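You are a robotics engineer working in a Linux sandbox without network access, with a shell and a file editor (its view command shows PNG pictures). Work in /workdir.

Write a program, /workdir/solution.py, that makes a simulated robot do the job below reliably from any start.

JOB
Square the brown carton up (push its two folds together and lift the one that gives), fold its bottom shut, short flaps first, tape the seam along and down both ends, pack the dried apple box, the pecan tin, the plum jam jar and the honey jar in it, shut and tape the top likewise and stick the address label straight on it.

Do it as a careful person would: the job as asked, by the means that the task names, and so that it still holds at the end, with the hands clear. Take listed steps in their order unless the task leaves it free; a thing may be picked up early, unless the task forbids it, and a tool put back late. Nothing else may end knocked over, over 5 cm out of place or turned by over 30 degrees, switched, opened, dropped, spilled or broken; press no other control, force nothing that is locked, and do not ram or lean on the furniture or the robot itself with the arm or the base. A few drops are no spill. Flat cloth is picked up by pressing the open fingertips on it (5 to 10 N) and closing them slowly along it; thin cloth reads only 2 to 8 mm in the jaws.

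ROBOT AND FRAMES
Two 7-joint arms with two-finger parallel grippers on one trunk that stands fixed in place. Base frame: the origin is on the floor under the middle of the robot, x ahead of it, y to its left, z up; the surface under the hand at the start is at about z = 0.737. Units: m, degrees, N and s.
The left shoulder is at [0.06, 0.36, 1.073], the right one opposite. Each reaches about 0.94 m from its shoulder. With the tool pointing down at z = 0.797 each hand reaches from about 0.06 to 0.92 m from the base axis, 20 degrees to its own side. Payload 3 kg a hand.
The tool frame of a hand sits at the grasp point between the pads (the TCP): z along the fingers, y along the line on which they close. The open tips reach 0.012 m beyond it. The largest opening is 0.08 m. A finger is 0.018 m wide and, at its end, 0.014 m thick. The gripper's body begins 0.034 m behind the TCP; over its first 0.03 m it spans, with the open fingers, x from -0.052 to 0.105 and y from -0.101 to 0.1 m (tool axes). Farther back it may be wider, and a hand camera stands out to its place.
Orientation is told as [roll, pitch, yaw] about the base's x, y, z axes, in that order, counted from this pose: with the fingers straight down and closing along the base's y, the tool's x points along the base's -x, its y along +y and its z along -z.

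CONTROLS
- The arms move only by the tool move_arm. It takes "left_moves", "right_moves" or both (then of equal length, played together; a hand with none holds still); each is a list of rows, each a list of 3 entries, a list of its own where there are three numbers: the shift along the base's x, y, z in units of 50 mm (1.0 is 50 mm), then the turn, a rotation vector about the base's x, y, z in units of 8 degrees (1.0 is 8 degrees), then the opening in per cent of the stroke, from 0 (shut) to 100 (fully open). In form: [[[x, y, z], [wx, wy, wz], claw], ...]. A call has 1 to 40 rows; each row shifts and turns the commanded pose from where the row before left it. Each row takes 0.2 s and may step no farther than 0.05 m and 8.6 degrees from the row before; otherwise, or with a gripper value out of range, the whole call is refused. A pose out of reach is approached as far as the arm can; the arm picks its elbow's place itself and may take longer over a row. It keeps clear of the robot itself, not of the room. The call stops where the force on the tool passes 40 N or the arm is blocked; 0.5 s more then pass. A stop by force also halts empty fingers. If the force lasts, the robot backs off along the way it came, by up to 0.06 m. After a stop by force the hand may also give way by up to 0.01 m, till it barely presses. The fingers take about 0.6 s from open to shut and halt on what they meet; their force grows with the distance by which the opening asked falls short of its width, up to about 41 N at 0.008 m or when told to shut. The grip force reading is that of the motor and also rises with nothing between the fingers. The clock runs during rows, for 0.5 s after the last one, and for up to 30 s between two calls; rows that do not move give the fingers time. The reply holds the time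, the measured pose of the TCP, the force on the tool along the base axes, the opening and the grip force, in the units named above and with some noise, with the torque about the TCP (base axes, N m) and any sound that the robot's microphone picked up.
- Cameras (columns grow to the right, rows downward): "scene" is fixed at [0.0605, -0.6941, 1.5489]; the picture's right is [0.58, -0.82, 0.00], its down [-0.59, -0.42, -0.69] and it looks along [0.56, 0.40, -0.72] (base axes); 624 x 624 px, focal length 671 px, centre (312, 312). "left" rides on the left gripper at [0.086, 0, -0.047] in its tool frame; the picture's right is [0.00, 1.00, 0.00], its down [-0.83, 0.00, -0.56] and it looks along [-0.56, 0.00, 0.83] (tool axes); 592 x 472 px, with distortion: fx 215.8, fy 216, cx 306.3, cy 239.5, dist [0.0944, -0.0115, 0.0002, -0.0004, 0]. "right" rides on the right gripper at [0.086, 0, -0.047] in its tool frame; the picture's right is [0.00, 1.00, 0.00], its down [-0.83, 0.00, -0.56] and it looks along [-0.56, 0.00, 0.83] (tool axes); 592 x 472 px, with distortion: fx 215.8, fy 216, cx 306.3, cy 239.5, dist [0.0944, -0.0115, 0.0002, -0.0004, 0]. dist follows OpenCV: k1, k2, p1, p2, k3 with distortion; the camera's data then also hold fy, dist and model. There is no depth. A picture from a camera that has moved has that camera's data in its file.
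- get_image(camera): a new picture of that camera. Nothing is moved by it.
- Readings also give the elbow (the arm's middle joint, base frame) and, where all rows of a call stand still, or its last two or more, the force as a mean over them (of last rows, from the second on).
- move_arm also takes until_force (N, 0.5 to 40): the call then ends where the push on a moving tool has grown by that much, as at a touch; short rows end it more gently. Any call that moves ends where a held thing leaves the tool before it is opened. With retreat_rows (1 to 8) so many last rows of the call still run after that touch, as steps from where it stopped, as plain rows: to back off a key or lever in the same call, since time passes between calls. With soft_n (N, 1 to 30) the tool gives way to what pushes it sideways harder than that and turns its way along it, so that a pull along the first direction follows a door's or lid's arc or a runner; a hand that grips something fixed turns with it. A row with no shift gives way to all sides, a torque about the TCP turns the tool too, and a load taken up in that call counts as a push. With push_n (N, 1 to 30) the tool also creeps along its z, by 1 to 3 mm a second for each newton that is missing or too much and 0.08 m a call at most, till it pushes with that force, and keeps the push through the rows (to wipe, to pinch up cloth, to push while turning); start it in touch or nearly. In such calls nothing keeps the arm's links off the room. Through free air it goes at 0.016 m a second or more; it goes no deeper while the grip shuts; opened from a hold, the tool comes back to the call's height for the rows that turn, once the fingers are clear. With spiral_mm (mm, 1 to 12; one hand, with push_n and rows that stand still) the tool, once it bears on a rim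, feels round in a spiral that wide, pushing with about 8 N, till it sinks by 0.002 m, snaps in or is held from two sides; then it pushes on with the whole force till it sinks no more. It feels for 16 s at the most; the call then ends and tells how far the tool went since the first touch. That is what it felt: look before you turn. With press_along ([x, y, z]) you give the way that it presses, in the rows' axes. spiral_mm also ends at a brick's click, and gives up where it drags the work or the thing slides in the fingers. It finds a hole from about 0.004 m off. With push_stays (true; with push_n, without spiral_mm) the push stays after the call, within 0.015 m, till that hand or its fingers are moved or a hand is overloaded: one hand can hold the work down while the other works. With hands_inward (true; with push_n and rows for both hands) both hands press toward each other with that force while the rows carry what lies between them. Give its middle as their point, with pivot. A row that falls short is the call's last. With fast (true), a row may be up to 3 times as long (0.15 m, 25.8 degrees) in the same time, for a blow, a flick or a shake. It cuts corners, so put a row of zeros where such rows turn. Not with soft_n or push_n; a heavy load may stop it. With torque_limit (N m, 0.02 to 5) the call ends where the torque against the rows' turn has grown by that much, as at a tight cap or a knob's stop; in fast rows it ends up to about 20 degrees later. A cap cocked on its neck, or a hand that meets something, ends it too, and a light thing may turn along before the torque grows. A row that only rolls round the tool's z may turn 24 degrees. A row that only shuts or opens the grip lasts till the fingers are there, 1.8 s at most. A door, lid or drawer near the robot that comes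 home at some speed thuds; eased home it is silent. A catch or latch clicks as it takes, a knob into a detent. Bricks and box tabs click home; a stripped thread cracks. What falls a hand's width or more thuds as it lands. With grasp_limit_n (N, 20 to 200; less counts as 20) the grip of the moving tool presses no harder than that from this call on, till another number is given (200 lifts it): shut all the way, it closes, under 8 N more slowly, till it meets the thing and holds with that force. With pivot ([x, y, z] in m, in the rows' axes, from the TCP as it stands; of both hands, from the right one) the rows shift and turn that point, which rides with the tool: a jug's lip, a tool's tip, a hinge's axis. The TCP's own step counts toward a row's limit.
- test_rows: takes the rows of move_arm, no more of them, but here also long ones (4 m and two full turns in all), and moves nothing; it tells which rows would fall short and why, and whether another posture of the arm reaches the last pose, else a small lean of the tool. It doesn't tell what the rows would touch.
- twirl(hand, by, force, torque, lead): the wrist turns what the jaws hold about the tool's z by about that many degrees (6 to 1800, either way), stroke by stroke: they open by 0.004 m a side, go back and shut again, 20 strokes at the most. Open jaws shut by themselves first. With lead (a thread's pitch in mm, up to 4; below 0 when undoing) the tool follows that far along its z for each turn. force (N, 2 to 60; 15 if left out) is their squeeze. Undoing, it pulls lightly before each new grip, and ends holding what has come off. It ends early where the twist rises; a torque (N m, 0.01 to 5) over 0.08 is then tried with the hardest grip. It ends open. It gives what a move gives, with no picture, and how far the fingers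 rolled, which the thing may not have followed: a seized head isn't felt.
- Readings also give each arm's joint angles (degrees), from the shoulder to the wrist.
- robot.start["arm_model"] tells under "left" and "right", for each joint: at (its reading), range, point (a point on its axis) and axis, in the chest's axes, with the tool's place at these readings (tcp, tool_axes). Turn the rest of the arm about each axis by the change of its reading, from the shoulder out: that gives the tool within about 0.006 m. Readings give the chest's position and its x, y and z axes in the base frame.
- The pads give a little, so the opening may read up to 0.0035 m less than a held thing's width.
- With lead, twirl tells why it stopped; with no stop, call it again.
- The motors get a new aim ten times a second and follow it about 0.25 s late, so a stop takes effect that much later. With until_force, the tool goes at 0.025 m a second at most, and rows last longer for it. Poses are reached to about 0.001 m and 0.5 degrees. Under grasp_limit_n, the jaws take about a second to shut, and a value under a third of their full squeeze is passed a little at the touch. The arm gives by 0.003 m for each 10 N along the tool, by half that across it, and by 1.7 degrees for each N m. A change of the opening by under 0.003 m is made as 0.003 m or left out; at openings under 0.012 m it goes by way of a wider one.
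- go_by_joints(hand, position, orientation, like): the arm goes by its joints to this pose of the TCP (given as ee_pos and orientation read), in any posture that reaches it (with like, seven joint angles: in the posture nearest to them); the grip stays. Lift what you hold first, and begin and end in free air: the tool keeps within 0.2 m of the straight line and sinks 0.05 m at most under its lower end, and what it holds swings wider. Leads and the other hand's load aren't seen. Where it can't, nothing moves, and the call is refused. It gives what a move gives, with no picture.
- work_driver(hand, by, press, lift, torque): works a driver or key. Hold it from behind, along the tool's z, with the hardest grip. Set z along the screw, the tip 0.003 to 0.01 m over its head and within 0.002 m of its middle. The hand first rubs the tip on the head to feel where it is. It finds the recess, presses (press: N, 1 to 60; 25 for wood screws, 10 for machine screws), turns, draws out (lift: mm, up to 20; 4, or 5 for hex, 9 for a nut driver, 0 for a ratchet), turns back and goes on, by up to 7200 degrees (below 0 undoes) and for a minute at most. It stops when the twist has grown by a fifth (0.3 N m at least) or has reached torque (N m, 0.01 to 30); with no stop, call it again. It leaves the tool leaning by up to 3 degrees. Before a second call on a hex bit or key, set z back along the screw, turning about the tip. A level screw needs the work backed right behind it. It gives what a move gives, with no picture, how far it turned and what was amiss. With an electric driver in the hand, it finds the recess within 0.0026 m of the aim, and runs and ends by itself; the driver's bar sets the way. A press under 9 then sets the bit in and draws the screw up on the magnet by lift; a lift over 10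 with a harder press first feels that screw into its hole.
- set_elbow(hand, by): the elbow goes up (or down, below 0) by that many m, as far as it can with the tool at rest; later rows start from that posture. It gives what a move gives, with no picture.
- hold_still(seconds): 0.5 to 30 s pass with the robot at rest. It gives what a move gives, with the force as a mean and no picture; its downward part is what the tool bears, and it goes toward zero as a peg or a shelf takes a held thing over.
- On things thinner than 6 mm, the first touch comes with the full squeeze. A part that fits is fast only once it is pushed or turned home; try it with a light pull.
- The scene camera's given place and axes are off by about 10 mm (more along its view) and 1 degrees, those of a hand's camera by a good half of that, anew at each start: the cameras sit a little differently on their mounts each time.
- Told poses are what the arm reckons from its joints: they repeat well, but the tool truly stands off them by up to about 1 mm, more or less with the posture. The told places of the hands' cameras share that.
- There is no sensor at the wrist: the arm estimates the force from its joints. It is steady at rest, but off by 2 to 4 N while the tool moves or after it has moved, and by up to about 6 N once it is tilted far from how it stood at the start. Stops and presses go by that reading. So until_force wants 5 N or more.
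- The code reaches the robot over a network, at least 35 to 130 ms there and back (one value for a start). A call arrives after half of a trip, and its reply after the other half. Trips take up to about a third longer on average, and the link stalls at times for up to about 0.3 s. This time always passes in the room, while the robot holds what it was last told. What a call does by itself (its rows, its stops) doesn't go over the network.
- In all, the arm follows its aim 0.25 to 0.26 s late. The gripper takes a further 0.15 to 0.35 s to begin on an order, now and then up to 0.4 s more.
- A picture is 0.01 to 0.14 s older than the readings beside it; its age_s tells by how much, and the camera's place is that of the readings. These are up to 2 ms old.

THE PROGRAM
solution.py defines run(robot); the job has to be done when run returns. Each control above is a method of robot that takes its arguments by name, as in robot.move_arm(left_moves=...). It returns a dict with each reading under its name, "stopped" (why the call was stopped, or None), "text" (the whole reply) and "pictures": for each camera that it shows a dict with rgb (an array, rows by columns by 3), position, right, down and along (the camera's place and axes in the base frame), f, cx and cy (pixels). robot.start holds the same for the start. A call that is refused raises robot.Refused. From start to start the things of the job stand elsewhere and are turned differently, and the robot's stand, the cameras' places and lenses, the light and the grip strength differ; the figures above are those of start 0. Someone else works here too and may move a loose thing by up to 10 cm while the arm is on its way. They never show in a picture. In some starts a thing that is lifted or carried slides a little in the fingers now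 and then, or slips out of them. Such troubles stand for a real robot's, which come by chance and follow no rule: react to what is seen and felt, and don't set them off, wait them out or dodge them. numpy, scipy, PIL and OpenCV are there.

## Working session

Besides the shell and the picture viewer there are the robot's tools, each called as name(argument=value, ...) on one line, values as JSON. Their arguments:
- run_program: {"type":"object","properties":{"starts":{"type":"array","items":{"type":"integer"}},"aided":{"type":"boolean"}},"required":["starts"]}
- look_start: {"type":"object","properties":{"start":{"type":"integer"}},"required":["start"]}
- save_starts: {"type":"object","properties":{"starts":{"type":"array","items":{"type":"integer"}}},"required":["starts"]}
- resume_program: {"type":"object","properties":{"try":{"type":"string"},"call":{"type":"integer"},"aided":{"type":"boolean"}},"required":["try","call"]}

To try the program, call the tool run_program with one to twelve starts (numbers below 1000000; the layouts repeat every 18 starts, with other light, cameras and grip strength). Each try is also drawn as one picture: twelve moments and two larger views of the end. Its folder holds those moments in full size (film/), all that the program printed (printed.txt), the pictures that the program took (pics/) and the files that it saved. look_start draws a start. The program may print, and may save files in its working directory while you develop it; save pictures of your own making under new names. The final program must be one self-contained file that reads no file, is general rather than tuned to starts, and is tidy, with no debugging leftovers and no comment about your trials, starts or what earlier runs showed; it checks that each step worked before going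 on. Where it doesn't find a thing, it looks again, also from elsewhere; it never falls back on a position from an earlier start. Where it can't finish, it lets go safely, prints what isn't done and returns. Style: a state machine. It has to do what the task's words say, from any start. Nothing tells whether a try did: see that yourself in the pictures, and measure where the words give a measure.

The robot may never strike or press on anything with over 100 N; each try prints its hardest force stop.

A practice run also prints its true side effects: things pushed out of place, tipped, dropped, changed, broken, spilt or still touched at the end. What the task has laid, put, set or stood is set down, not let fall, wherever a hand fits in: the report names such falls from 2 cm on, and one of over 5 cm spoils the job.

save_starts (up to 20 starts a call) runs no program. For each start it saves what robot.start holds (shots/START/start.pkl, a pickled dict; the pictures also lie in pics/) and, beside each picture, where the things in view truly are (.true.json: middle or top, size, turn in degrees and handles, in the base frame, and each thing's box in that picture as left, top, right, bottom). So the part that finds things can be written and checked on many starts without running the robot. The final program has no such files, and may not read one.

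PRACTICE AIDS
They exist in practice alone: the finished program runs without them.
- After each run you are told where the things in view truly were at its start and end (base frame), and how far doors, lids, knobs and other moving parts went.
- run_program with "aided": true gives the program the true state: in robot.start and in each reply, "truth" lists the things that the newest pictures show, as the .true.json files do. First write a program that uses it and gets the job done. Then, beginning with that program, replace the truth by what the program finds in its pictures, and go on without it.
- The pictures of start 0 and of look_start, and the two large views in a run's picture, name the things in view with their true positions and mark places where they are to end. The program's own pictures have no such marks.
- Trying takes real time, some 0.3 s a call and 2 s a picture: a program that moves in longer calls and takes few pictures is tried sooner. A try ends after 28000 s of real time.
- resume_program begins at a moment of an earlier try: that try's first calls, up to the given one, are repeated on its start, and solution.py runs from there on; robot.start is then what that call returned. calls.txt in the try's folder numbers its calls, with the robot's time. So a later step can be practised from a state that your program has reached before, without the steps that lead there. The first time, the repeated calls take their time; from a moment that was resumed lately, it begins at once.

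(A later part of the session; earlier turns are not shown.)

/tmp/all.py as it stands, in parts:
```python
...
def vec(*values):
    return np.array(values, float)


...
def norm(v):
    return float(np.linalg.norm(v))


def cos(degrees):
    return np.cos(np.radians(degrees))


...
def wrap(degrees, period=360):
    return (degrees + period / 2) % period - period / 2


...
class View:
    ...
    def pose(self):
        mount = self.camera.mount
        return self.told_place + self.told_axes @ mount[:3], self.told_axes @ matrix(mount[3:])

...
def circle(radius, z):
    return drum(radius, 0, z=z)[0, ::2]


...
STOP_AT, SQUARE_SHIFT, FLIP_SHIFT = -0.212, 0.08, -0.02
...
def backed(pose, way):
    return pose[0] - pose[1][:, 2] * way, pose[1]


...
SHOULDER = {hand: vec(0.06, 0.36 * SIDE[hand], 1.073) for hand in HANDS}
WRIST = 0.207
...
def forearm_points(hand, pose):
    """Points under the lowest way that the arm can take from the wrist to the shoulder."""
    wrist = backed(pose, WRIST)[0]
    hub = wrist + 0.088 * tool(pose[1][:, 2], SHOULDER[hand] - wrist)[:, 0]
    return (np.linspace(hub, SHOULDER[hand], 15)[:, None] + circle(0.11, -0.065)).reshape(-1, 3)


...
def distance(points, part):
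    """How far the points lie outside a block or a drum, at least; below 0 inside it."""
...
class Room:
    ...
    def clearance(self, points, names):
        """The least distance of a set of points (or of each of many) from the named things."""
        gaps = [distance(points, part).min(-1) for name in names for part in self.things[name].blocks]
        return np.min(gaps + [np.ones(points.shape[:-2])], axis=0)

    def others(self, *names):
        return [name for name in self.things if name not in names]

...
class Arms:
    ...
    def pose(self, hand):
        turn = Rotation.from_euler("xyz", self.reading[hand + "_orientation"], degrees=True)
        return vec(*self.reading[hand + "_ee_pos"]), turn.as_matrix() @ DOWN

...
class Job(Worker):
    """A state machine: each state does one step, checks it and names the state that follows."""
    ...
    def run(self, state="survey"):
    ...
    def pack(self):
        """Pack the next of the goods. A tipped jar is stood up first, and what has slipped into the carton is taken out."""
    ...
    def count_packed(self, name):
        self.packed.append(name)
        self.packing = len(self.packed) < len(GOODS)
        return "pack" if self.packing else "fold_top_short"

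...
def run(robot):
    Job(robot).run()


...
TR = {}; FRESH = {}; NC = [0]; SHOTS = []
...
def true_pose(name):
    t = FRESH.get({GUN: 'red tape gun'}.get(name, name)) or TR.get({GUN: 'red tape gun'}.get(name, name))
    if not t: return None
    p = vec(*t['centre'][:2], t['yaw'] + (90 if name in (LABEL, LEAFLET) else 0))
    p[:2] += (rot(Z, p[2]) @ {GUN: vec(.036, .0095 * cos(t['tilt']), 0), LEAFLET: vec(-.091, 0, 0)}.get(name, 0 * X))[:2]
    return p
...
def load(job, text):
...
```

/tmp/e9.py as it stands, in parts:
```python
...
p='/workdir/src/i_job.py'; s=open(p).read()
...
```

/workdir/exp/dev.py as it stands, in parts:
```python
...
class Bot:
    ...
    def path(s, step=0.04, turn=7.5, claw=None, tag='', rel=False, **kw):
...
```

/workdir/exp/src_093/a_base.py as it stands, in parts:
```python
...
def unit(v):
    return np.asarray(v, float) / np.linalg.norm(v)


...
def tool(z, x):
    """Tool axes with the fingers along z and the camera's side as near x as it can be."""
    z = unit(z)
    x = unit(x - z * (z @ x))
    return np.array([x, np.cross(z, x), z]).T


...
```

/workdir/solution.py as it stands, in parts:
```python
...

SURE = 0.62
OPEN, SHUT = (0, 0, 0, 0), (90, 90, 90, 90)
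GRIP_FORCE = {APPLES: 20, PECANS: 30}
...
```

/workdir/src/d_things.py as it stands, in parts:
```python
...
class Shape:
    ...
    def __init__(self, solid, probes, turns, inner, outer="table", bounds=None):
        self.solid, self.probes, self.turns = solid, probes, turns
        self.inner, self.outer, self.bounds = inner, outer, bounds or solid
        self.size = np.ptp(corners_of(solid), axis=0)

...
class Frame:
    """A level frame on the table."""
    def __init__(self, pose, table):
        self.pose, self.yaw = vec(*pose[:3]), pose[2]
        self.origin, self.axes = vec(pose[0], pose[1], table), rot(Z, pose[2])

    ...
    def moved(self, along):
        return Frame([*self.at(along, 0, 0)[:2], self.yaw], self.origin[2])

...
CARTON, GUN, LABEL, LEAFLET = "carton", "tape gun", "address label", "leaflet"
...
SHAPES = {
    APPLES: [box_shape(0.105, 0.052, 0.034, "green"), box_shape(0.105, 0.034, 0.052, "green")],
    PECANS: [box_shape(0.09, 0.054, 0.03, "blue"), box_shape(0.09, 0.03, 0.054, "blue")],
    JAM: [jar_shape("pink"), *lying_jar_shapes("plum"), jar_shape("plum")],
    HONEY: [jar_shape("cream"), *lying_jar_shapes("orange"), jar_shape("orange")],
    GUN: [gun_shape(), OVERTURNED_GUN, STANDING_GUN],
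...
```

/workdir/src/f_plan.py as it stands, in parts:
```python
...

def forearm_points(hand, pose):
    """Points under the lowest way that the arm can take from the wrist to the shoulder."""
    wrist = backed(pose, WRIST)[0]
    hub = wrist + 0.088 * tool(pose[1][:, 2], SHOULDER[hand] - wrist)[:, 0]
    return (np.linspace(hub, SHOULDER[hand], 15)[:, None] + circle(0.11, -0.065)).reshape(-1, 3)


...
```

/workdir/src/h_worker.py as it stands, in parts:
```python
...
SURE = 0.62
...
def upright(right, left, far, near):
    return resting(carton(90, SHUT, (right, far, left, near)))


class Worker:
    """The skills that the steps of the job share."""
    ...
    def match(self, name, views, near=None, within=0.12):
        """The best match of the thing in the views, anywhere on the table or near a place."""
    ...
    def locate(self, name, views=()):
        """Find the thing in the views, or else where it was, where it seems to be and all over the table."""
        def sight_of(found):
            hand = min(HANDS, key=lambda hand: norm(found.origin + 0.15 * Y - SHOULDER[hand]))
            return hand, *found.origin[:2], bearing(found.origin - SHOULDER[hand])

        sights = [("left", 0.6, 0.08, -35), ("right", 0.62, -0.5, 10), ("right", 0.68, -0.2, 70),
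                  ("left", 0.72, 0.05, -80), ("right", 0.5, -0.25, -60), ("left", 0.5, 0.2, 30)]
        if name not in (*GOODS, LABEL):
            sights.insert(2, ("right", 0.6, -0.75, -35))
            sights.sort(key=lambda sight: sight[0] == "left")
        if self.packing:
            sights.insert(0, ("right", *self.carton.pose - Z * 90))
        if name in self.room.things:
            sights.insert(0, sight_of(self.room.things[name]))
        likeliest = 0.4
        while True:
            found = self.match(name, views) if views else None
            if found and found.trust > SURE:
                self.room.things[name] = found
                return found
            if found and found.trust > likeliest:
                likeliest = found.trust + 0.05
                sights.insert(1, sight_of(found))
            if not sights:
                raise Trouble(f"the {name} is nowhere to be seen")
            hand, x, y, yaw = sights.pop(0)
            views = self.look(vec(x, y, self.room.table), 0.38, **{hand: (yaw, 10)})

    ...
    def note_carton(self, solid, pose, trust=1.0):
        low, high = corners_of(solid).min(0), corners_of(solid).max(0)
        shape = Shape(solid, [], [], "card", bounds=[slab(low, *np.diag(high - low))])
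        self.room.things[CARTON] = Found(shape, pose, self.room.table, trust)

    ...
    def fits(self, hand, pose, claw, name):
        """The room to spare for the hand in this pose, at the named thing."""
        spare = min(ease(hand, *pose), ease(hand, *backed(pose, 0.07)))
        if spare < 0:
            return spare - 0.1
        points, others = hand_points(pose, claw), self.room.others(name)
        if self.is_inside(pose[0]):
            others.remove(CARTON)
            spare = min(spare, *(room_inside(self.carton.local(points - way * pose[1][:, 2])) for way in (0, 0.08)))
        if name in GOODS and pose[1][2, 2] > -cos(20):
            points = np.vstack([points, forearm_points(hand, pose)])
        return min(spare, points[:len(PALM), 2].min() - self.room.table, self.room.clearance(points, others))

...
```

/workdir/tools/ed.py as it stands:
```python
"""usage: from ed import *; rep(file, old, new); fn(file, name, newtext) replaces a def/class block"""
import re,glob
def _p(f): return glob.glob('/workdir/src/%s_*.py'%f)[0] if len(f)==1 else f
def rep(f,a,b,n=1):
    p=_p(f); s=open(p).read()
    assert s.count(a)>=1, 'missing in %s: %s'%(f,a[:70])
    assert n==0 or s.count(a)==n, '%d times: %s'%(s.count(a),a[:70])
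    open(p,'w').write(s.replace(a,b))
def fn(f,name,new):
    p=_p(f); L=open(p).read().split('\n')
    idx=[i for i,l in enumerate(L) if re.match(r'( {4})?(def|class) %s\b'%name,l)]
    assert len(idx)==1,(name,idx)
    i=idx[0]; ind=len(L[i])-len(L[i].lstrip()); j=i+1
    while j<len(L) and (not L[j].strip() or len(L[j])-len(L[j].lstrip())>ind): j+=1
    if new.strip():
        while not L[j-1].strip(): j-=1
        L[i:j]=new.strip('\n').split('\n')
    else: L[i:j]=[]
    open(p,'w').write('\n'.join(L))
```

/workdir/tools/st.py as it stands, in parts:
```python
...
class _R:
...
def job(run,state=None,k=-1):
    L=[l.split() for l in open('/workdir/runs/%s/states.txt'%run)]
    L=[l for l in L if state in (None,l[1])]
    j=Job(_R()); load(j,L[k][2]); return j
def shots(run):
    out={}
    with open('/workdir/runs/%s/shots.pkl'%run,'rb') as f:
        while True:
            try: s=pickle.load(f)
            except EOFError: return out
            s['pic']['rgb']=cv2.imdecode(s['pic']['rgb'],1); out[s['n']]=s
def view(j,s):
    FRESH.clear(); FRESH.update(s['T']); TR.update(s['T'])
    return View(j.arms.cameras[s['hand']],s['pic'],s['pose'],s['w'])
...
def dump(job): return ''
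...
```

```bash
cd /workdir && cat > tools/labelcheck.py <<'EOF'
"""true and best false label trust on the survey views and label-step views of dev runs"""
exec(open('/workdir/tools/st.py').read())
import multiprocessing
log=lambda *a:0
if len(sys.argv)>1: SHAPES[LABEL][0].outer=sys.argv[1]
def one(run):
    try: j=job(run,'lay_out',0); S=list(shots(run).values())
    except Exception: return None
    TR.clear(); V=[view(j,s) for s in S[:8]]; p=true_pose(LABEL)
    if p is None: return None
    sets=[(0,[V[0],V[5],V[7]])]+[(2,[view(j,s)]) for s in S[8:] if s['state']=='survey' and run.endswith('1214')][:7]
    L=[view(j,s) for s in S if s['state']=='label'][:2]
    if len(L)==2: sets.append((1,L))
    out=[]
    for k,vs in sets:
        if k==1: j=job(run,'label',0)
        t=j.match(LABEL,vs,p,.04); keep=j.room.places
        j.room.places=lambda *a:(lambda P:P[np.linalg.norm((P-p)[:,:2],axis=1)>.09])(keep(*a)); f=j.match(LABEL,vs); del j.room.places
        gap=min(distance(vec(p[0],p[1],j.room.table+.02),b) for n in j.room.others(LABEL,*GOODS) for b in j.room.things[n].blocks)
        out.append((run,k,t.trust,norm((t.pose-p)[:2]),wrap(t.yaw-p[2]),f.trust,gap))
    return out
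runs=[d.split('/')[-1] for d in sorted(glob.glob('/workdir/runs/09[45]_*')+glob.glob('/workdir/runs/08[345]_*')+glob.glob('/workdir/runs/07[39]_*'))]
with multiprocessing.Pool() as pool: R=[x for r in pool.map(one,runs) if r for x in r]
for k in (0,1):
    A=np.array([r[2:] for r in R if r[1]==k]); print(len(A),'true min/5%%/median %.2f %.2f %.2f'%tuple(np.percentile(A[:,0],[0,5,50])),'err max %.1f mm %.1f deg rms %.1f %.2f'%(1000*A[:,1].max(),np.abs(A[:,2]).max(),1000*A[:,1].mean(),A[:,2].std()),'false max/95%% %.2f %.2f'%tuple(np.percentile(A[:,3],[100,95])),'gap min %.3f'%A[:,4].min())
print('1214:',' '.join('%.2f/%.2f'%(r[2],r[5]) for r in R if r[0].endswith('1214')))
EOF
python3 tools/labelcheck.py; python3 tools/labelcheck.py "table dark card"; sed -n 55,116p src/c_vision.py
```

```text
66 true min/5%/median 0.77 0.87 0.96 err max 5.2 mm 2.5 deg rms 2.7 0.58 false max/95% 0.65 0.64 gap min 0.100
19 true min/5%/median 0.82 0.88 0.98 err max 3.0 mm 0.6 deg rms 1.7 0.28 false max/95% 0.50 0.46 gap min 0.106
1214: 0.87/0.64 0.93/0.43 0.90/0.47 0.00/0.62 0.21/0.46 0.86/0.43 0.82/0.47 0.45/0.47
66 true min/5%/median 0.74 0.82 0.96 err max 5.2 mm 2.4 deg rms 2.7 0.54 false max/95% 0.65 0.62 gap min 0.100
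19 true min/5%/median 0.81 0.89 0.97 err max 2.9 mm 0.7 deg rms 1.7 0.29 false max/95% 0.47 0.46 gap min 0.106
1214: 0.74/0.57 0.75/0.38 0.69/0.41 0.00/0.54 0.21/0.46 0.60/0.43 0.76/0.46 0.36/0.40
        self.valid = (framed > 0) & ~self.cover(self.fingers(hand_pose, opening))
        if camera.table_hue is None:
            pixels = self.project(grid(span(0.6, 0.2, 0.01), span(-0.2, 0.45, 0.01), [USUAL_TABLE]))
            camera.balance(self.lookup(cv2.blur(rgb, (5, 5)), pixels)[self.lookup(self.valid, pixels)])
        self.rgb = rgb * camera.gain
        self.colours = self.sort_colours()

    @staticmethod
    def fingers(hand_pose, opening):
        place, axes = hand_pose
        parts = []
        for s in (1, -1):
            rings = [[(x, s * (opening / 2 + y), z) for x in (-0.016, 0.016) for y in (-0.006, thick)]
                     for z, thick in ((0.019, 0.021), (-0.05, 0.04))]
            parts.append(np.array(rings) @ axes.T + place)
        return parts

    def sort_colours(self):
        sharp, soft = (cv2.GaussianBlur(self.rgb, (0, 0), blur) for blur in (0.8, 2.5))
        table, card = self.camera.table_hue, self.camera.card_hue
        off_table, off_card = (np.linalg.norm(hues(sharp) - hue, axis=2) for hue in (table, card))
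        plain = self.valid & ((off_table < 0.06) | (off_card < 0.1))
        level = np.percentile(sharp.mean(2)[plain], 70) if plain.sum() > 2000 else 135.0

        def polar(rgb):
            a, b = np.moveaxis(hues(rgb), 2, 0)
            return np.degrees(np.arctan2(b, a)), np.hypot(a, b), rgb.mean(2) / level

        def tinted(image, first, last, weakest, darkest):
            return ((image[0] - first) % 360 < last - first) & (image[1] > weakest) & (image[2] > darkest)

        sharp, soft = polar(sharp), polar(soft)
        _, strength, light = sharp
        white = (strength < np.minimum(0.2, 1.5 * off_table)) & (light > min(1.2, 205 / level))
        cream = tinted(soft, -112, -62, 0.12, min(1.25, 200 / level))
        colours = {
            "table": (off_table < 0.15) & (light > 0.3) & (light < 1.5) & ~white,
            "card": tinted(sharp, bearing(card) - 18, bearing(card) + 18, 0.52 * norm(card), 0.15)
            & (strength < norm(card) + 0.31),
            "orange": tinted(sharp, -95, -42, max(0.68, norm(card) + 0.22), 0.15),
            "red": tinted(sharp, -45, 40, 0.5, 0.25) | tinted(sharp, -58, -45, 0.9, 0.25),
            "green": tinted(sharp, -172, -108, 0.3, 0.09) & (off_table > 0.2),
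            "blue": tinted(sharp, 100, 165, 0.36, 0.15) & (off_table > 0.2),
            "plum": tinted(sharp, -20, 48, 0.5, 0.09),
            "pink": tinted(soft, -52, 30, 0.1, 0.85) & (soft[1] < 0.6),
            "cream": cream,
            "white": white,
            "paper": white | (strength < np.minimum(0.2, 0.8 * off_table)) & (light > 0.75),
            "dark": light < 0.55,
        }
        return {name: mask & self.valid for name, mask in colours.items()}

    def into(self, mouth):
        """Allow for the dim, brown light within an open carton, and let its card stand in for the table."""
        shade = self.cover(mouth) & self.mask("dark")
        red, blue = np.moveaxis(hues(cv2.blur(self.rgb, (3, 3))), 2, 0)
        self.colours["green"] |= shade & (red < 0) & (blue < -0.4)
        self.colours["plum"] |= shade & (red > 0.72) & (blue > -red)
        shade &= self.mask("not green blue plum")
        self.colours["table"] |= shade
        self.colours["orange"] &= ~shade
```

```bash
cd /workdir && python3 - <<'EOF'
import sys; sys.path.insert(0,'/workdir/tools')
from ed import *
rep('h','''        likeliest = 0.4
        while True:
            found = self.match(name, views) if views else None
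            if found and found.trust > SURE:''','''        likeliest, sure = 0.4, SURE_OF_LABEL if name == LABEL else SURE
        while True:
            found = self.match(name, views) if views else None
            if found and found.trust > sure:''') if False else None
EOF
grep -n "likeliest" -B1 -A3 src/h_worker.py | cut -c1-200; ls runs | grep 095; cat runs/095_start1211/states.txt | awk '{print $1,$2}' | tr '\n' ';'; grep -n "" runs/095_start1211/printed.txt | sed -n '/ pack/,$p' | cut -c1-170 | head -70; cat tools/rightsim.py
```

```text
177-            sights.insert(0, sight_of(self.room.things[name]))
178:        likeliest = 0.4
179-        while True:
180-            found = self.match(name, views) if views else None
181-            if found and found.trust > SURE:
--
183-                return found
184:            if found and found.trust > likeliest:
185:                likeliest = found.trust + 0.05
186-                sights.insert(1, sight_of(found))
187-            if not sights:
188-                raise Trouble(f"the {name} is nowhere to be seen")
078_start1095
095_start1206
095_start1207
095_start1209
095_start1210
095_start1211
095_start1212
095_start1213
095_start1214
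095_start1215
095_start1216
095_start1217
0 survey;52 lay_out;90 lay_out;98 square;132 square;135 stand;149 stand;152 fold_bottom_short;161 turn;171 turn;174 fold_bottom_long;184 tape_bottom;242 tape_bottom;252 flip;275 flip;278 splay;296 pack;310 pack;335 check_packed;337 pack;354 pack;379 check_packed;381 pack;430 pack;466 pack;517 pack;558 pack;604 pack;650 pack;689 pack;734 pack;1:Trying to pack the goods: the fingers do not get round the plum jam jar
2:Trying to pack the goods: the fingers do not get round the plum jam jar
3:Trying to pack the goods: the fingers do not get round the plum jam jar
4:Trying to pack the goods: the fingers do not get round the plum jam jar
5:Trying to pack the goods: the fingers do not get round the plum jam jar
6:Trying to pack the goods: the fingers do not get round the plum jam jar
7:Trying to pack the goods: the fingers do not get round the plum jam jar
8:Trying to pack the goods: the fingers do not get round the plum jam jar
"""offline: from the states before packing a jar, lay it at random and follow the plan"""
exec(open('/workdir/tools/st.py').read())
import multiprocessing,collections
log=lambda *a:0
class Sim(Job):
    def take(self,name,hand,choose):
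        f=self.room.things[name]; g=choose(f); self.held[hand]=name,self.room.things.pop(name),g; self.trace+=' '+hand[0]+'%d'%np.degrees(np.arcsin(-g[1][2,0])); return g
    def put(self,hand,pose):
        name,f,g=self.held.pop(hand); self.room.things[name]=Found(f.shape,pose*(1,1,len(f.shape.turns)>1),self.room.table,1); self.trace+='>s%d'%SHAPES[name].index(f.shape)
def one(a):
    run,seed=a; rng=np.random.default_rng(seed)
    j=Sim.__new__(Sim); Worker.__init__(j,_R())
    for l in open('/workdir/runs/%s/states.txt'%run):
        l=l.split()
        if l[1]=='pack':
            load(j,l[2])
            if len(j.packed)==2: break
    else: return None
    room=j.room; P=room.places(.02,.04); j.trace=''
    while 1:
        p=P[rng.integers(len(P))]+Z*rng.uniform(-180,180); k=3 if seed%6==0 else 1
        f=Found(SHAPES[JAM][k],p*(1,1,k==1),room.table,1)
        if p[1]>j.carton.pose[1] and room.clearance(solid_points(f.blocks),room.others(JAM))>0 and any(j.grasps(JAM,f,h,room=-.003) for h in HANDS): break
    room.things[JAM]=f; t=time.time()
    for _ in range(6):
        if not is_tipped(JAM,room.things[JAM]) or not j.right_jar(JAM): break
    ok=not is_tipped(JAM,room.things[JAM]) and bool(j.grasps(JAM,room.things[JAM],'right','packing') or j.shift_good(JAM,'packing'))
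    return run,seed,ok,j.trace,time.time()-t,p
runs=[d.split('/')[-1] for d in sorted(glob.glob('/workdir/runs/08[45]_*')+glob.glob('/workdir/runs/079_*')+glob.glob('/workdir/runs/094_*'))]
with multiprocessing.Pool() as pool: R=[r for r in pool.map(one,[(r,7*i+k) for i,r in enumerate(runs) for k in range(4)]) if r]
print(sum(r[2] for r in R),'of',len(R),'max time %.0f'%max(r[4] for r in R))
print(collections.Counter(''.join(w[0] for w in r[3].split()) for r in R).most_common())
for r in R:
    if not r[2]: print(r)
```

```bash
cd /workdir && python3 - <<'EOF'
import sys; sys.path.insert(0,'/workdir/tools')
from ed import *
rep('h','''        likeliest = 0.4
''','''        likeliest, sure = 0.4, SURE_OF_LABEL if name == LABEL else SURE
''')
rep('h','''            if found and found.trust > SURE:''','''            if found and found.trust > sure:''')
rep('h','SURE = 0.62\n','SURE, SURE_OF_LABEL = 0.62, 0.7\n')
EOF
ls runs/095_start1211; ls runs/095_start1211/*.txt; grep -n "== \|take\|stopped\|lean" runs/095_start1211/log.txt 2>/dev/null | sed -n '1,400p' | tail -60 | cut -c1-220 | head -40; cat src/z_dev.py | head -109
```

```text
calls.txt
film
film.png
log.txt
pics
printed.txt
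shots.pkl
solution.py
states.txt
runs/095_start1211/calls.txt
runs/095_start1211/log.txt
runs/095_start1211/printed.txt
runs/095_start1211/states.txt
759:#545 take R 783,-41,849 F1,1,-1 w64 lw87 c531,-146,794 y177 t90 !! the right forearm leant on something, up to 6 N 
764:#549 take R 808,-42,803 F0,2,1 w64 e30 ltf-7 lw87 c531,-146,794 y177 t90 !! the right forearm leant on something, up to 44 N stopped in row 18 (right hand): the arm was blocked (forearm on something outside); the com
766:#550 take R 783,-40,849 F-0,-0,1 w64 lw87 c531,-146,794 y177 t90 !! the right forearm leant on something, up to 6 N 
771:#554 take R 807,-40,804 F-1,1,2 w64 e31 ltf-6 lw87 c531,-146,794 y177 t90 !! the right forearm leant on something, up to 44 N stopped in row 18 (right hand): the arm was blocked (forearm on something outside); the co
773:#555 take R 783,-40,849 F2,1,0 w64 lw87 c531,-146,794 y177 t90 !! the right forearm leant on something, up to 6 N 
779:== pack @558 t1349 real1282
795:#570 take R 805,-42,806 F-1,1,0 w64 e33 ltf-3 lw87 c531,-146,794 y177 t90 !! the right forearm leant on something, up to 45 N stopped in row 17 (right hand): the arm was blocked (forearm on something outside); the co
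797:#571 take R 783,-41,848 F1,1,0 w64 lw87 c531,-146,794 y177 t90 !! the right forearm leant on something, up to 6 N 
809:#580 take R 807,-42,804 F-1,1,0 w64 e31 ltf-6 lw87 c531,-146,794 y177 t90 !! the right forearm leant on something, up to 44 N stopped in row 17 (right hand): the arm was blocked (forearm on something outside); the co
811:#581 take R 784,-40,849 F0,-0,0 w64 lw87 c531,-146,794 y177 t90 !! the right forearm leant on something, up to 6 N 
823:#590 take R 816,-43,809 F0,-0,0 w64 e36 ltf-5 lw87 c531,-146,794 y177 t90 !! the right forearm leant on something, up to 46 N stopped in row 16 (right hand): the arm was blocked (forearm on something outside); the co
825:#591 take R 794,-43,847 F1,1,-0 w64 lw87 c531,-146,794 y177 t90 !! the right forearm leant on something, up to 6 N 
830:#595 take R 818,-44,809 F-1,0,1 w64 e36 ltf-7 lw87 c531,-146,794 y177 t90 !! the right forearm leant on something, up to 46 N stopped in row 16 (right hand): the arm was blocked (forearm on something outside); the co
832:#596 take R 793,-43,848 F1,1,1 w64 lw87 c531,-146,794 y177 t90 !! the right forearm leant on something, up to 10 N 
837:#600 take R 817,-43,809 F0,-0,1 w64 e36 ltf-5 lw87 c531,-146,794 y177 t90 !! the right forearm leant on something, up to 45 N stopped in row 16 (right hand): the arm was blocked (forearm on something outside); the co
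839:#601 take R 794,-43,849 F1,1,1 w64 lw87 c531,-146,794 y177 t90 !! the right forearm leant on something, up to 6 N 
845:== pack @604 t1489 real1387
861:#616 take R 805,-42,804 F-1,0,0 w64 e31 ltf-5 lw87 c531,-146,794 y177 t90 !! the right forearm leant on something, up to 46 N stopped in row 17 (right hand): the arm was blocked (forearm on something outside); the co
863:#617 take R 783,-42,849 F0,0,1 w64 lw87 c531,-146,794 y177 t90 !! the right forearm leant on something, up to 6 N 
868:#621 take R 806,-42,804 F-1,-1,1 w64 e32 ltf-6 lw87 c531,-146,794 y177 t90 !! the right forearm leant on something, up to 45 N stopped in row 17 (right hand): the arm was blocked (forearm on something outside); the c
870:#622 take R 783,-42,848 F0,0,1 w64 lw87 c531,-146,794 y177 t90 !! the right forearm leant on something, up to 6 N 
875:#626 take R 807,-42,803 F-1,-1,2 w64 e31 ltf-6 lw87 c531,-146,794 y177 t90 !! the right forearm leant on something, up to 44 N stopped in row 18 (right hand): the arm was blocked (forearm on something outside); the c
877:#627 take R 782,-41,849 F0,-0,2 w64 lw87 c531,-146,794 y177 t90 !! the right forearm leant on something, up to 6 N 
889:#636 take R 807,-42,805 F0,1,1 w64 e32 ltf-4 lw87 c531,-146,794 y177 t90 !! the right forearm leant on something, up to 44 N stopped in row 17 (right hand): the arm was blocked (forearm on something outside); the com
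891:#637 take R 784,-42,848 F-1,-0,2 w64 lw87 c532,-146,794 y177 t90 !! the right forearm leant on something, up to 6 N 
903:#646 take R 808,-42,804 F-1,-0,1 w64 e32 ltf-6 lw87 c532,-146,794 y177 t90 !! the right forearm leant on something, up to 46 N stopped in row 17 (right hand): the arm was blocked (forearm on something outside); the c
905:#647 take R 782,-41,849 F1,2,-0 w64 lw87 c532,-146,794 y177 t90 !! the right forearm leant on something, up to 6 N 
911:== pack @650 t1628 real1490
924:#660 take R 818,-43,811 F-2,1,2 w64 e38 ltf-4 lw87 c531,-146,794 y177 t90 !! the right forearm leant on something, up to 46 N stopped in row 15 (right hand): the arm was blocked (forearm on something outside); the co
926:#661 take R 794,-43,849 F-2,1,0 w64 lw87 c531,-146,794 y177 t90 !! the right forearm leant on something, up to 21 N 
938:#670 take R 818,-44,809 F-0,1,1 w64 e36 ltf-6 lw87 c531,-146,794 y177 t90 !! the right forearm leant on something, up to 47 N stopped in row 16 (right hand): the arm was blocked (forearm on something outside); the co
940:#671 take R 794,-42,848 F-0,1,0 w64 lw87 c531,-146,794 y177 t90 !! the right forearm leant on something, up to 6 N 
945:#675 take R 817,-44,808 F-1,0,0 w64 e35 ltf-6 lw87 c531,-146,794 y177 t90 !! the right forearm leant on something, up to 47 N stopped in row 16 (right hand): the arm was blocked (forearm on something outside); the co
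947:#676 take R 794,-41,849 F0,1,0 w64 lw87 c533,-148,794 y178 t90 !! the right forearm leant on something, up to 14 N 
952:#680 take R 817,-42,809 F1,1,2 w64 e36 ltf-6 lw87 c533,-148,794 y178 t90 !! the right forearm leant on something, up to 45 N stopped in row 16 (right hand): the arm was blocked (forearm on something outside); the com
954:#681 take R 795,-43,849 F0,1,1 w64 lw87 c533,-148,794 y178 t90 !! the right forearm leant on something, up to 6 N 
959:#685 take R 817,-43,808 F-1,1,1 w64 e35 ltf-6 lw87 c535,-149,794 y179 t90 !! the right forearm leant on something, up to 45 N stopped in row 16 (right hand): the arm was blocked (forearm on something outside); the co
961:#686 take R 794,-42,849 F1,-0,0 w64 lw87 c535,-149,794 y179 t90 !! the right forearm leant on something, up to 6 N 
967:== pack @689 t1720 real1560
980:#699 take R 820,-43,808 F-0,0,0 w64 e36 ltf-7 lw87 c538,-151,794 y180 t90 !! the right forearm leant on something, up to 47 N stopped in row 16 (right hand): the arm was blocked (forearm on something outside); the co


# ======================================================================= DEV ONLY
import pickle, base64, time, traceback, sys, zlib
np.set_printoptions(precision=1, suppress=True, linewidth=200)
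TR = {}; FRESH = {}; NC = [0]; SHOTS = []
def log(*a):
    with open('log.txt', 'a') as f: print(*a, file=f)
def _f(v, k=1, d=0): return ','.join('%.*f' % (d, x * k) for x in v)
def _angles():
    return ' '.join(''.join(w[0] for w in n.split()[2:]) + '%d' % t['now'] for n, t in sorted(FRESH.items()) if 'now' in t and 'carton' in n and abs(t['now']) >= 2 and abs(t['now'] - 90) > 1 and 'back wall' not in n and 'right wall' not in n)
def _carton():
    t = FRESH.get('brown carton')
    return 'c%s y%.0f t%d' % (_f(t['centre'], 1000), t['yaw'], t['tilt']) if t else ''
def _take(r):
    tr = r.get('truth') or []
    if isinstance(tr, dict): tr = tr['things']
    FRESH.clear(); FRESH.update({t['name']: t for t in tr}); TR.update(FRESH)
def _where():
    f = sys._getframe(2); out = []
    while f:
        if isinstance(f.f_locals.get('self'), Worker) and f.f_code.co_name not in ('go', 'both', 'run', 'wrapped', 'push_long_flaps', 'roll', 'push', 'pinch'): out.append(f.f_code.co_name)
        f = f.f_back
    return out[0] if out and out[0] != 'travel' else '>' + (out[1] if len(out) > 1 else '')
_call = Arms.call
def call(self, control, **k):
    NC[0] += 1
    try: r = _call(self, control, **k)
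    except Trouble as e: log('#%d REFUSED' % NC[0], str(e)[:200]); raise
    _take(r)
    if control == 'get_image':
        h = k['camera']; p = dict(r['pictures'][h]); p['rgb'] = cv2.imencode('.png', np.asarray(p['rgb']))[1]
        with open('shots.pkl', 'ab') as f: pickle.dump(dict(n=NC[0], hand=h, pic=p, pose=self.pose(h), w=self.opening(h), T=dict(FRESH), tag=_where(), state=STATE[0]), f)
        log('#%d pic' % NC[0], h); return r
    hs = [h for h in HANDS if h + '_moves' in k or k.get('hand') == h or control == 'hold_still']
    s = ' | '.join('%s %s F%s w%.0f' % (h[0].upper(), _f(r[h + '_ee_pos'], 1000), _f(r[h + '_force']), r[h + '_grip_width'] * 1000) + (' M%s' % _f(r[h + '_moment'], 1, 1) if norm(r[h + '_moment']) > .45 else '') + (' e%.0f' % (1000 * norm(self.aim[h][0] - self.pose(h)[0])) if control == 'move_arm' and len(k[h + '_moves']) < 40 and norm(self.aim[h][0] - self.pose(h)[0]) > .003 else '') for h in hs)
    extra = ' '.join(l for l in r['text'].split('\n') if not l.startswith(('left_', 'right_', 'chest', 't:')) and 'joints allow' not in l and ' so far' not in l)
    log('#%d' % NC[0], _where(), s, _angles(), _carton(), ('!! ' + extra[:230]) if extra.strip() and control != 'set_elbow' else '', '' if control in ('move_arm', 'hold_still') else control.upper())
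    if 'reach' in extra or control == 'set_elbow' or control == 'go_by_joints' or any(r[h + '_joint angles'][5] < -5 or r[h + '_elbow'][2] < 1.15 for h in hs): log('    joints', *[_f(r[h + '_joint angles']) for h in hs])
    return r
Arms.call = call
def true_pose(name):
    t = FRESH.get({GUN: 'red tape gun'}.get(name, name)) or TR.get({GUN: 'red tape gun'}.get(name, name))
    if not t: return None
    p = vec(*t['centre'][:2], t['yaw'] + (90 if name in (LABEL, LEAFLET) else 0))
    p[:2] += (rot(Z, p[2]) @ {GUN: vec(.036, .0095 * cos(t['tilt']), 0), LEAFLET: vec(-.091, 0, 0)}.get(name, 0 * X))[:2]
    return p
def held_truth(place, axes):
    t = FRESH.get('red tape gun')
    return t and (GUN_GRASP[1] @ ((vec(*t['centre']) - place) @ axes) + GUN_GRASP[0]) * 1000 - (-36, -9.5, 29)
_match = Worker.match
def match(self, name, *a, **k):
    m = _match(self, name, *a, **k); p = true_pose(name)
    log('   see', name, _f(m.pose, 1, 3), 'trust %.2f' % m.trust, 'shape%d' % SHAPES[name].index(m.shape), '' if p is None else 'err %s %.1f' % (_f(m.pose[:2] - p[:2], 1000), 0 if 'jar' in name else wrap(m.yaw - p[2], 180)), 'tilt%d' % TR[name]['tilt'] if TR.get(name, {}).get('tilt', 0) > 5 and name != LEAFLET else '')
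    return m
Worker.match = match
_see = Worker.see_carton
def see_carton(self, *a, **k):
    r = _see(self, *a, **k); c = self.carton; s = ''
    for a, b in (('brown carton left wall', 'brown carton right wall'), ('brown carton', 'brown carton back wall')):
        if a in FRESH and b in FRESH: s = 'err %s' % _f(c.pose[:2] - (vec(*FRESH[a]['centre']) + FRESH[b]['centre'])[:2] / 2, 1000)
    if 'brown carton' in FRESH: s += ' yaw %.1f' % wrap(c.yaw - FRESH['brown carton']['yaw'], 180)
    log('   see carton', _f(c.pose, 1, 3), r, 'trust %.2f' % c.trust, s, '|', _angles()); return r
Worker.see_carton = see_carton
STATE = ['']
def dump(job):
    d = {k: v for k, v in job.__dict__.items() if k not in ('arms', 'room', 'squaring', 'closing', 'held', 'reserved')}
    d['gun_place'] = job.gun_place and job.gun_place.pose
    d['cams'] = {h: c.__dict__ for h, c in job.arms.cameras.items()}; d['claw'] = job.arms.claw
    d['room'] = job.room.table, job.room.top, {n: (f.pose, f.shape.solid if n == CARTON else SHAPES[n].index(f.shape)) for n, f in job.room.things.items()}
    return base64.b64encode(zlib.compress(pickle.dumps(d))).decode()
def load(job, text):
    d = pickle.loads(zlib.decompress(base64.b64decode(text)))
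    for h, c in d.pop('cams').items(): job.arms.cameras[h].__dict__.update({'card_hue': vec(.19, -.51), **c})
    job.packing = d.get('packing', False); d.pop('res', 0); d.pop('flip_shift', 0)
    job.arms.claw = d.pop('claw'); z, top, things = d.pop('room'); job.room = Room(z, top)
    for n, (p, s) in things.items():
        if n == CARTON: job.note_carton(s, p)
        else: job.room.things[n] = Found(SHAPES[n][s], p, z, 1)
    d['gun_place'] = Found(SHAPES[GUN][0], things[GUN][0] if d['gun_place'] is None else d['gun_place'], z, 1) if GUN in things or d['gun_place'] is not None else None
    d.pop('visits'); job.__dict__.update(d)
def _wrap(name):
    inner = getattr(Job, name)
    def wrapped(self):
        STATE[0] = name
        log('== %s @%d t%.0f real%.0f' % (name, NC[0], self.arms.reading['t'], time.time() - T0))
        with open('states.txt', 'a') as f: print(NC[0], name, dump(self), file=f)
        if name == STOP: raise SystemExit
        try: return inner(self)
        except Trouble as e:
            log('TROUBLE', name, e); NT[0] += 1
            if NT[0] > MAXT: raise SystemExit
            raise
    setattr(Job, name, wrapped)
for _n in Job.STEPS: _wrap(_n)
_feel = Job.feel_table
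def feel(self):
    z = self.room.table; _feel(self); t = TR.get('red tape gun') or TR.get('pecan tin')
    if t: log('   table seen %.1f felt %.1f' % tuple(1000 * (v - t['foot_top_z'][0]) for v in (z, self.room.table)))
Job.feel_table = feel
T0 = time.time(); NT = [0]; STOP = None; RESUME = None; MAXT = 2
def run(robot):
    _take(robot.start); job = Job(robot)
    try:
        if RESUME: NC[0] = RESUME[0]; load(job, RESUME[2]); job.run(RESUME[1])
        else: job.run()
    except SystemExit: pass
    except Exception: log('CRASH', traceback.format_exc())
    log('END', STATE[0], 't%.0f real%.0f' % (job.arms.reading['t'], time.time() - T0))
```

```bash
cd /workdir && cat > tools/forearm.py <<'EOF'
"""clearance of forearm models at the grasps really made with the carton open, with the reported contact"""
exec(open('/workdir/tools/st.py').read())
import multiprocessing,re
log=lambda *a:0
def pts(hand,pose,side,under):
    wrist=backed(pose,WRIST)[0]
    hub=wrist+0.088*tool(pose[1][:,2],SHOULDER[hand]-wrist)[:,0]
    arm=SHOULDER[hand]-hub; d=norm(arm); along=min(.393,(0.393**2-0.327**2+d*d)/(2*d))
    elbow=hub+tool(unit(arm),Z)@vec(np.sqrt(.393**2-along**2),0,along)
    return (np.linspace(hub,elbow,10)[:,None]+circle(side,-under)).reshape(-1,3)
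def one(run):
    try: S=shots(run); L=open('/workdir/runs/%s/log.txt'%run).read().split('\n'); St=[l.split() for l in open('/workdir/runs/%s/states.txt'%run)]
    except Exception: return []
    C={int(l[1:].split()[0]):l for l in L if l.startswith('#')}; out=[]
    for n,s in S.items():
        if s['tag']=='confirm' and s['state'] in('pack','flip') and ' take ' in C.get(n+2,'')+C.get(n+3,''):
            j=Job.__new__(Job); Worker.__init__(j,_R())
            try: load(j,[l for l in St if int(l[0])<n][-1][2])
            except Exception: continue
            p=backed(s['pose'],-.08); lean=np.degrees(np.arccos(-p[1][2,2]))
            f=max([int(x) for k in range(n,n+4) for x in re.findall(r'arm leant on something, up to (\d+)',C.get(k,''))]+[0])
            out.append((run,n,s['hand'][0],round(lean),f,[int(1000*j.room.clearance(P,[CARTON])) for P in (forearm_points(s['hand'],p),pts(s['hand'],p,.11,.065),pts(s['hand'],p,.07,.065),pts(s['hand'],p,.04,.06))]))
    return out
runs=[d.split('/')[-1] for d in sorted(glob.glob('/workdir/runs/09[45]_*')+glob.glob('/workdir/runs/08[345]_*')+glob.glob('/workdir/runs/07[39]_*'))]
with multiprocessing.Pool() as pool: R=[x for r in pool.map(one,runs) for x in r]
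pickle.dump(R,open('/tmp/fore.pkl','wb'))
print(len(R)); seen=set()
for r in R:
    if (r[4] or min(r[5][1:])<10) and (r[0],r[2],r[3],r[4]//10,r[5][1]//8) not in seen: print(r); seen.add((r[0],r[2],r[3],r[4]//10,r[5][1]//8))
EOF
python3 tools/forearm.py; grep -n "def tool" -A6 src/a_base.py
```

```text
504
('073_start1026', 305, 'r', 0, 0, [-8, 8, 37, 59])
('073_start1026', 491, 'r', 0, 0, [-11, 3, 32, 50])
('073_start1026', 519, 'r', 15, 0, [-26, -26, 0, 22])
('073_start1031', 377, 'r', 15, 0, [-14, 0, 22, 50])
('073_start1036', 369, 'r', 15, 0, [-30, -30, -11, 4])
('073_start1038', 361, 'r', 15, 0, [-15, -5, 20, 39])
('073_start1042', 345, 'r', 0, 0, [-9, 5, 18, 37])
('073_start1042', 386, 'r', 15, 0, [-23, -8, 7, 25])
('079_start1085', 387, 'r', 15, 0, [-12, 8, 28, 55])
('079_start1086', 479, 'r', 0, 0, [-25, -25, 8, 24])
('079_start1086', 502, 'r', 0, 0, [-24, -24, 6, 22])
('079_start1090', 393, 'r', 0, 0, [-17, -5, 20, 48])
('079_start1090', 493, 'r', 0, 0, [-18, -9, 15, 45])
('079_start1092', 319, 'r', 0, 0, [-12, 3, 27, 35])
('079_start1092', 403, 'r', 15, 0, [-14, -5, 21, 35])
('079_start1094', 460, 'r', 5, 0, [1, 1, 22, 44])
('079_start1096', 330, 'r', 0, 0, [-10, 4, 17, 33])
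('079_start1096', 365, 'r', 15, 0, [-23, -12, 3, 25])
('084_start1110', 403, 'r', 15, 0, [-30, -30, -7, 11])
('084_start1113', 361, 'r', 0, 0, [-5, 3, 25, 46])
('084_start1113', 384, 'r', 30, 0, [-64, -64, -46, -39])
('084_start1113', 403, 'r', 15, 0, [-30, -30, -30, -2])
('084_start1114', 358, 'r', 0, 0, [-10, -4, 13, 37])
('084_start1114', 400, 'r', 15, 0, [-18, -3, 12, 39])
('085_start1108', 383, 'r', 15, 0, [-25, -25, -2, 18])
('085_start1111', 451, 'r', 0, 0, [-15, -15, -15, -8])
('085_start1113', 362, 'r', 0, 0, [-6, 2, 26, 35])
('085_start1113', 385, 'r', 30, 4, [-65, -65, -49, -40])
('085_start1113', 404, 'r', 15, 0, [-23, -23, -8, 9])
('085_start1116', 307, 'r', 0, 0, [-9, -1, 20, 49])
('085_start1116', 348, 'r', 1, 0, [-5, 8, 37, 50])
('085_start1116', 378, 'r', 15, 0, [-31, -31, -28, 0])
('094_start1200', 403, 'r', 0, 0, [-15, -15, -15, -10])
('094_start1200', 435, 'r', 15, 0, [-30, -30, -17, 2])
('094_start1201', 430, 'r', 15, 0, [-17, -17, -17, -5])
('094_start1201', 467, 'r', 15, 0, [-28, -28, 4, 25])
('094_start1204', 343, 'r', 0, 0, [-10, 6, 20, 36])
('094_start1206', 450, 'r', 15, 0, [-14, 6, 27, 56])
('094_start1207', 347, 'r', 0, 0, [-10, 3, 20, 47])
('094_start1210', 418, 'r', 15, 0, [-23, -20, 0, 25])
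('094_start1211', 321, 'r', 0, 0, [-22, -22, 5, 18])
('094_start1211', 404, 'r', 28, 8, [-81, -81, -80, -53])
('094_start1211', 429, 'r', 28, 7, [-80, -80, -80, -52])
('094_start1211', 530, 'r', 15, 45, [-46, -46, -46, -23])
('095_start1206', 328, 'r', 0, 0, [-22, -22, 2, 18])
('095_start1206', 439, 'r', 15, 0, [-17, -17, 15, 36])
('095_start1207', 338, 'r', 0, 0, [-8, 0, 25, 45])
('095_start1210', 435, 'r', 15, 0, [-23, -13, 1, 22])
('095_start1211', 362, 'r', 0, 0, [-10, -1, 22, 45])
('095_start1211', 415, 'r', 15, 45, [-42, -42, -42, -36])
('095_start1211', 445, 'r', 15, 46, [-40, -40, -40, -35])
('095_start1216', 441, 'r', 15, 0, [-27, -27, 4, 22])
('095_start1216', 489, 'r', 0, 0, [0, 0, 23, 49])
('095_start1217', 360, 'r', 0, 0, [-15, -15, -15, 7])
('095_start1217', 393, 'r', 15, 0, [-30, -30, 5, 24])
68:def tool(z, x):
69-    """Tool axes with the fingers along z and the camera's side as near x as it can be."""
70-    z = unit(z)
71-    x = unit(x - z * (z @ x))
72-    return np.array([x, np.cross(z, x), z]).T
73-
74-
```

```bash
cd /workdir && python3 - <<'EOF'
import sys; sys.path.insert(0,'/workdir/tools')
from ed import *
fn('f','forearm_points','''def forearm_points(hand, pose):
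    """Points under the lowest way that the arm can take from the wrist to the shoulder; a slanted hand swings it aside."""
    wrist, aside = backed(pose, WRIST)[0], 0.11 if pose[1][2, 2] > -cos(20) else 0.04
    hub = wrist + 0.088 * tool(pose[1][:, 2], SHOULDER[hand] - wrist)[:, 0]
    return (np.linspace(hub, SHOULDER[hand], 15)[:, None] + circle(aside, -0.05 - aside / 8)).reshape(-1, 3)
''')
rep('h','        if name in GOODS and pose[1][2, 2] > -cos(20):\n','        if name in GOODS:\n')
EOF
sed -n 20,30p src/f_plan.py; sed -i 's/min(r\[5\]\[1:\])<10/r[5][0]<6/' tools/forearm.py; python3 tools/forearm.py; python3 tools/rightsim.py
```

```text
    return np.vstack([PALM, *fingers]) @ pose[1].T + pose[0]


def forearm_points(hand, pose):
    """Points under the lowest way that the arm can take from the wrist to the shoulder; a slanted hand swings it aside."""
    wrist, aside = backed(pose, WRIST)[0], 0.11 if pose[1][2, 2] > -cos(20) else 0.04
    hub = wrist + 0.088 * tool(pose[1][:, 2], SHOULDER[hand] - wrist)[:, 0]
    return (np.linspace(hub, SHOULDER[hand], 15)[:, None] + circle(aside, -0.05 - aside / 8)).reshape(-1, 3)


def solid_points(solid):
504
('073_start1026', 519, 'r', 15, 0, [-1, -26, 0, 22])
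('073_start1036', 369, 'r', 15, 0, [-3, -30, -11, 4])
('073_start1042', 386, 'r', 15, 0, [3, -8, 7, 25])
('079_start1096', 365, 'r', 15, 0, [0, -12, 3, 25])
('084_start1110', 403, 'r', 15, 0, [-4, -30, -7, 11])
('084_start1113', 384, 'r', 30, 0, [-63, -64, -46, -39])
('084_start1113', 403, 'r', 15, 0, [-12, -30, -30, -2])
('085_start1108', 383, 'r', 15, 0, [0, -25, -2, 18])
('085_start1111', 451, 'r', 0, 0, [-5, -15, -15, -8])
('085_start1113', 385, 'r', 30, 4, [-64, -65, -49, -40])
('085_start1113', 404, 'r', 15, 0, [-4, -23, -8, 9])
('085_start1116', 378, 'r', 15, 0, [-13, -31, -28, 0])
('094_start1200', 403, 'r', 0, 0, [-5, -15, -15, -10])
('094_start1200', 435, 'r', 15, 0, [-12, -30, -17, 2])
('094_start1201', 430, 'r', 15, 0, [-5, -17, -17, -5])
('094_start1201', 467, 'r', 15, 0, [5, -28, 4, 25])
('094_start1211', 321, 'r', 0, 0, [1, -22, 5, 18])
('094_start1211', 404, 'r', 28, 8, [-80, -81, -80, -53])
('094_start1211', 429, 'r', 28, 7, [-79, -80, -80, -52])
('094_start1211', 530, 'r', 15, 45, [-27, -46, -46, -23])
('095_start1206', 328, 'r', 0, 0, [3, -22, 2, 18])
('095_start1211', 415, 'r', 15, 45, [-32, -42, -42, -36])
('095_start1211', 445, 'r', 15, 46, [-30, -40, -40, -35])
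('095_start1216', 441, 'r', 15, 0, [1, -27, 4, 22])
('095_start1217', 360, 'r', 0, 0, [2, -15, -15, 7])
140 of 140 max time 5
[('ll', 66), ('l', 54), ('lll', 7), ('rl', 7), ('rlll', 3), ('llll', 3)]
```

```bash
cd /workdir && python3 - <<'EOF'
import sys; sys.path.insert(0,'/workdir/tools')
from ed import *
fn('f','forearm_points','''def forearm_points(hand, pose):
    """Points under the lowest way that the arm takes from the wrist to the shoulder; a slanted hand swings it aside."""
    aside, under = (0.11, 0.065) if pose[1][2, 2] > -cos(20) else (0.04, 0.048)
    wrist = backed(pose, WRIST)[0]
    hub = wrist + 0.088 * tool(pose[1][:, 2], SHOULDER[hand] - wrist)[:, 0]
    return (np.linspace(hub, SHOULDER[hand], 15)[:, None] + circle(aside, -under)).reshape(-1, 3)
''')
EOF
grep -h -o "^#[0-9]* [>a-z_]* .*the arm was blocked[^;]*" runs/0[789]*/log.txt | sed -E 's/^#[0-9]+ ([>a-z_]+) .*(the arm was blocked.*)/\1 \2/' | cut -c1-90 | sort | uniq -c; cat tools/plansim.py | head -50
```

```text
      1 >hover the arm was blocked (forearm on something outside)
      1 >hover the arm was blocked (hand on something outside)
      1 lay_tape the arm was blocked
      2 lay_tape the arm was blocked (hand on something outside)
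      5 pack_jar the arm was blocked (forearm on something outside)
     63 take the arm was blocked (forearm on something outside)
     10 take the arm was blocked (hand on something outside)
"""kinematic test of the goods planner on the 18 layouts with nudges"""
import sys
exec(open('/workdir/tools/lib.py').read())
from multiprocessing import Pool
class R: start=pickle.load(open('/workdir/shots/0/start.pkl','rb')); Refused=KeyError
class S(Job):
    def park(s,*a): pass
    def make_way(s,*a): pass
    def look(s,*a,**k): return []
    def see_carton(s,*a,**k): return [0,0,0,0]
    def locate(s,n,*a,**k): return s.room.things[n]
    def take(s,n,h,choose,**k):
        g=choose(s.room.things[n]); s.held[h]=n,s.room.things.pop(n),g; return g
    def put(s,h,p):
        n,f,g=s.held.pop(h); s.room.things[n]=Found(f.shape,p+s.rng.normal(0,1,3)*(.0015,.0015,1),s.room.table,1); s.ops.append(h[0].upper()+n[:2])
    def slide(s,h,f,g,goal,*a): s.ops.append('slide'+('' if f is s.carton else '-box'))
    def pack_box(s,*a): s.held.pop('right')
    pack_jar=pack_box
def one(a):
    i,k=a; j=S(R()); j.room,flat=world(i); j.note_carton(lying_carton(2),flat); j.ops=[]; j.rng=rng=np.random.default_rng(i*100+k)
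    for _ in range(200 if k else 0):
        n=GOODS[rng.integers(4)]; f=j.room.things[n]; g=Found(f.shape,f.pose+heading(rng.uniform(0,360))*rng.uniform(.04,.1)+Z*rng.uniform(-20,20),j.room.table,1)
        if j.room.clearance(solid_points(g.blocks),j.room.others(n))>.005 and distance(g.origin,j.room.top)<-.05 and norm(g.origin[:2])<.9: j.room.things[n]=g; break
    t=time.time()
    try:
        while True:
            j.visits['lay_out']+=1
            if j.lay_out()!='lay_out': break
        j.ops.append('| spot %s %.0f %.0f |'%(np.round(j.spot,2).tolist(),1000*j.room.margins(j.closing,j.spot[None])[0][0],1000*j.room.margins(j.squaring,j.carton.pose[None])[0][0])); j.note_carton(upright(-52,-5,0,0),j.spot); j.reserved=np.zeros((0,3))
        for _ in range(12):
            if j.pack()!='pack': break
        r='ok'
    except Trouble as e: r='FAIL '+str(e)
    return i,k,r,'%.0fs'%(time.time()-t),' '.join(j.ops)
if __name__=='__main__':
    res=Pool(os.cpu_count()).map(one,[(i,k) for k in range(int(sys.argv[1])) for i in range(18)])
    for r in res:
        if r[1]==0 and len(sys.argv)>2 or r[2]!='ok': print(*r)
    print(sum(r[2]=='ok' for r in res),'of',len(res))
```

```bash
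cd /workdir && python3 - <<'EOF'
s=open('tools/plansim.py').read()
s=s.replace("""        for _ in range(12):
            if j.pack()!='pack': break
        r='ok'""","""        j.packing=True; j.note_carton(upright(-52,-5,0,0),Frame(j.spot,0).moved(FLIP_SHIFT).pose); r='LOOP'
        for _ in range(16):
            if j.pack()=='check_packed': j.count_packed(GOODS[len(j.packed)])
            if not j.packing: r='ok'; break""")
s=s.replace("print(sum(r[2]=='ok' for r in res),'of',len(res))","print(sum(r[2]=='ok' for r in res),'of',len(res),'moves',sum(w[0] in 'LR' for r in res for w in r[4].split()))")
open('tools/plansim.py','w').write(s)
EOF
head -8 tools/lib.py; nproc; time python3 tools/plansim.py 8
```

```text
import pickle,glob,time,os
for _f in sorted(glob.glob('/workdir/src/[a-y]_*.py')): exec(compile(open(_f).read(),_f,'exec'))
np.set_printoptions(precision=2,suppress=True,linewidth=200)
def survey(i):
    d=pickle.load(open(f'/workdir/data/s{i}.pkl','rb')); cams={h:Camera() for h in HANDS}
    for s in d['shots']: s['view']=View(cams[s['hand']],s['pic'],(s['pos'],s['R']),s['w'])
    d['cams']=cams; return d
PAL=dict(table=(90,150,170),card=(170,130,70),orange=(255,120,0),yellow=(255,255,0),red=(255,0,0),green=(0,200,0),blue=(0,0,255),white=(255,255,255))
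2
144 of 144 moves 540
real	7m42.467s
user	14m42.235s
sys	0m13.510s
```

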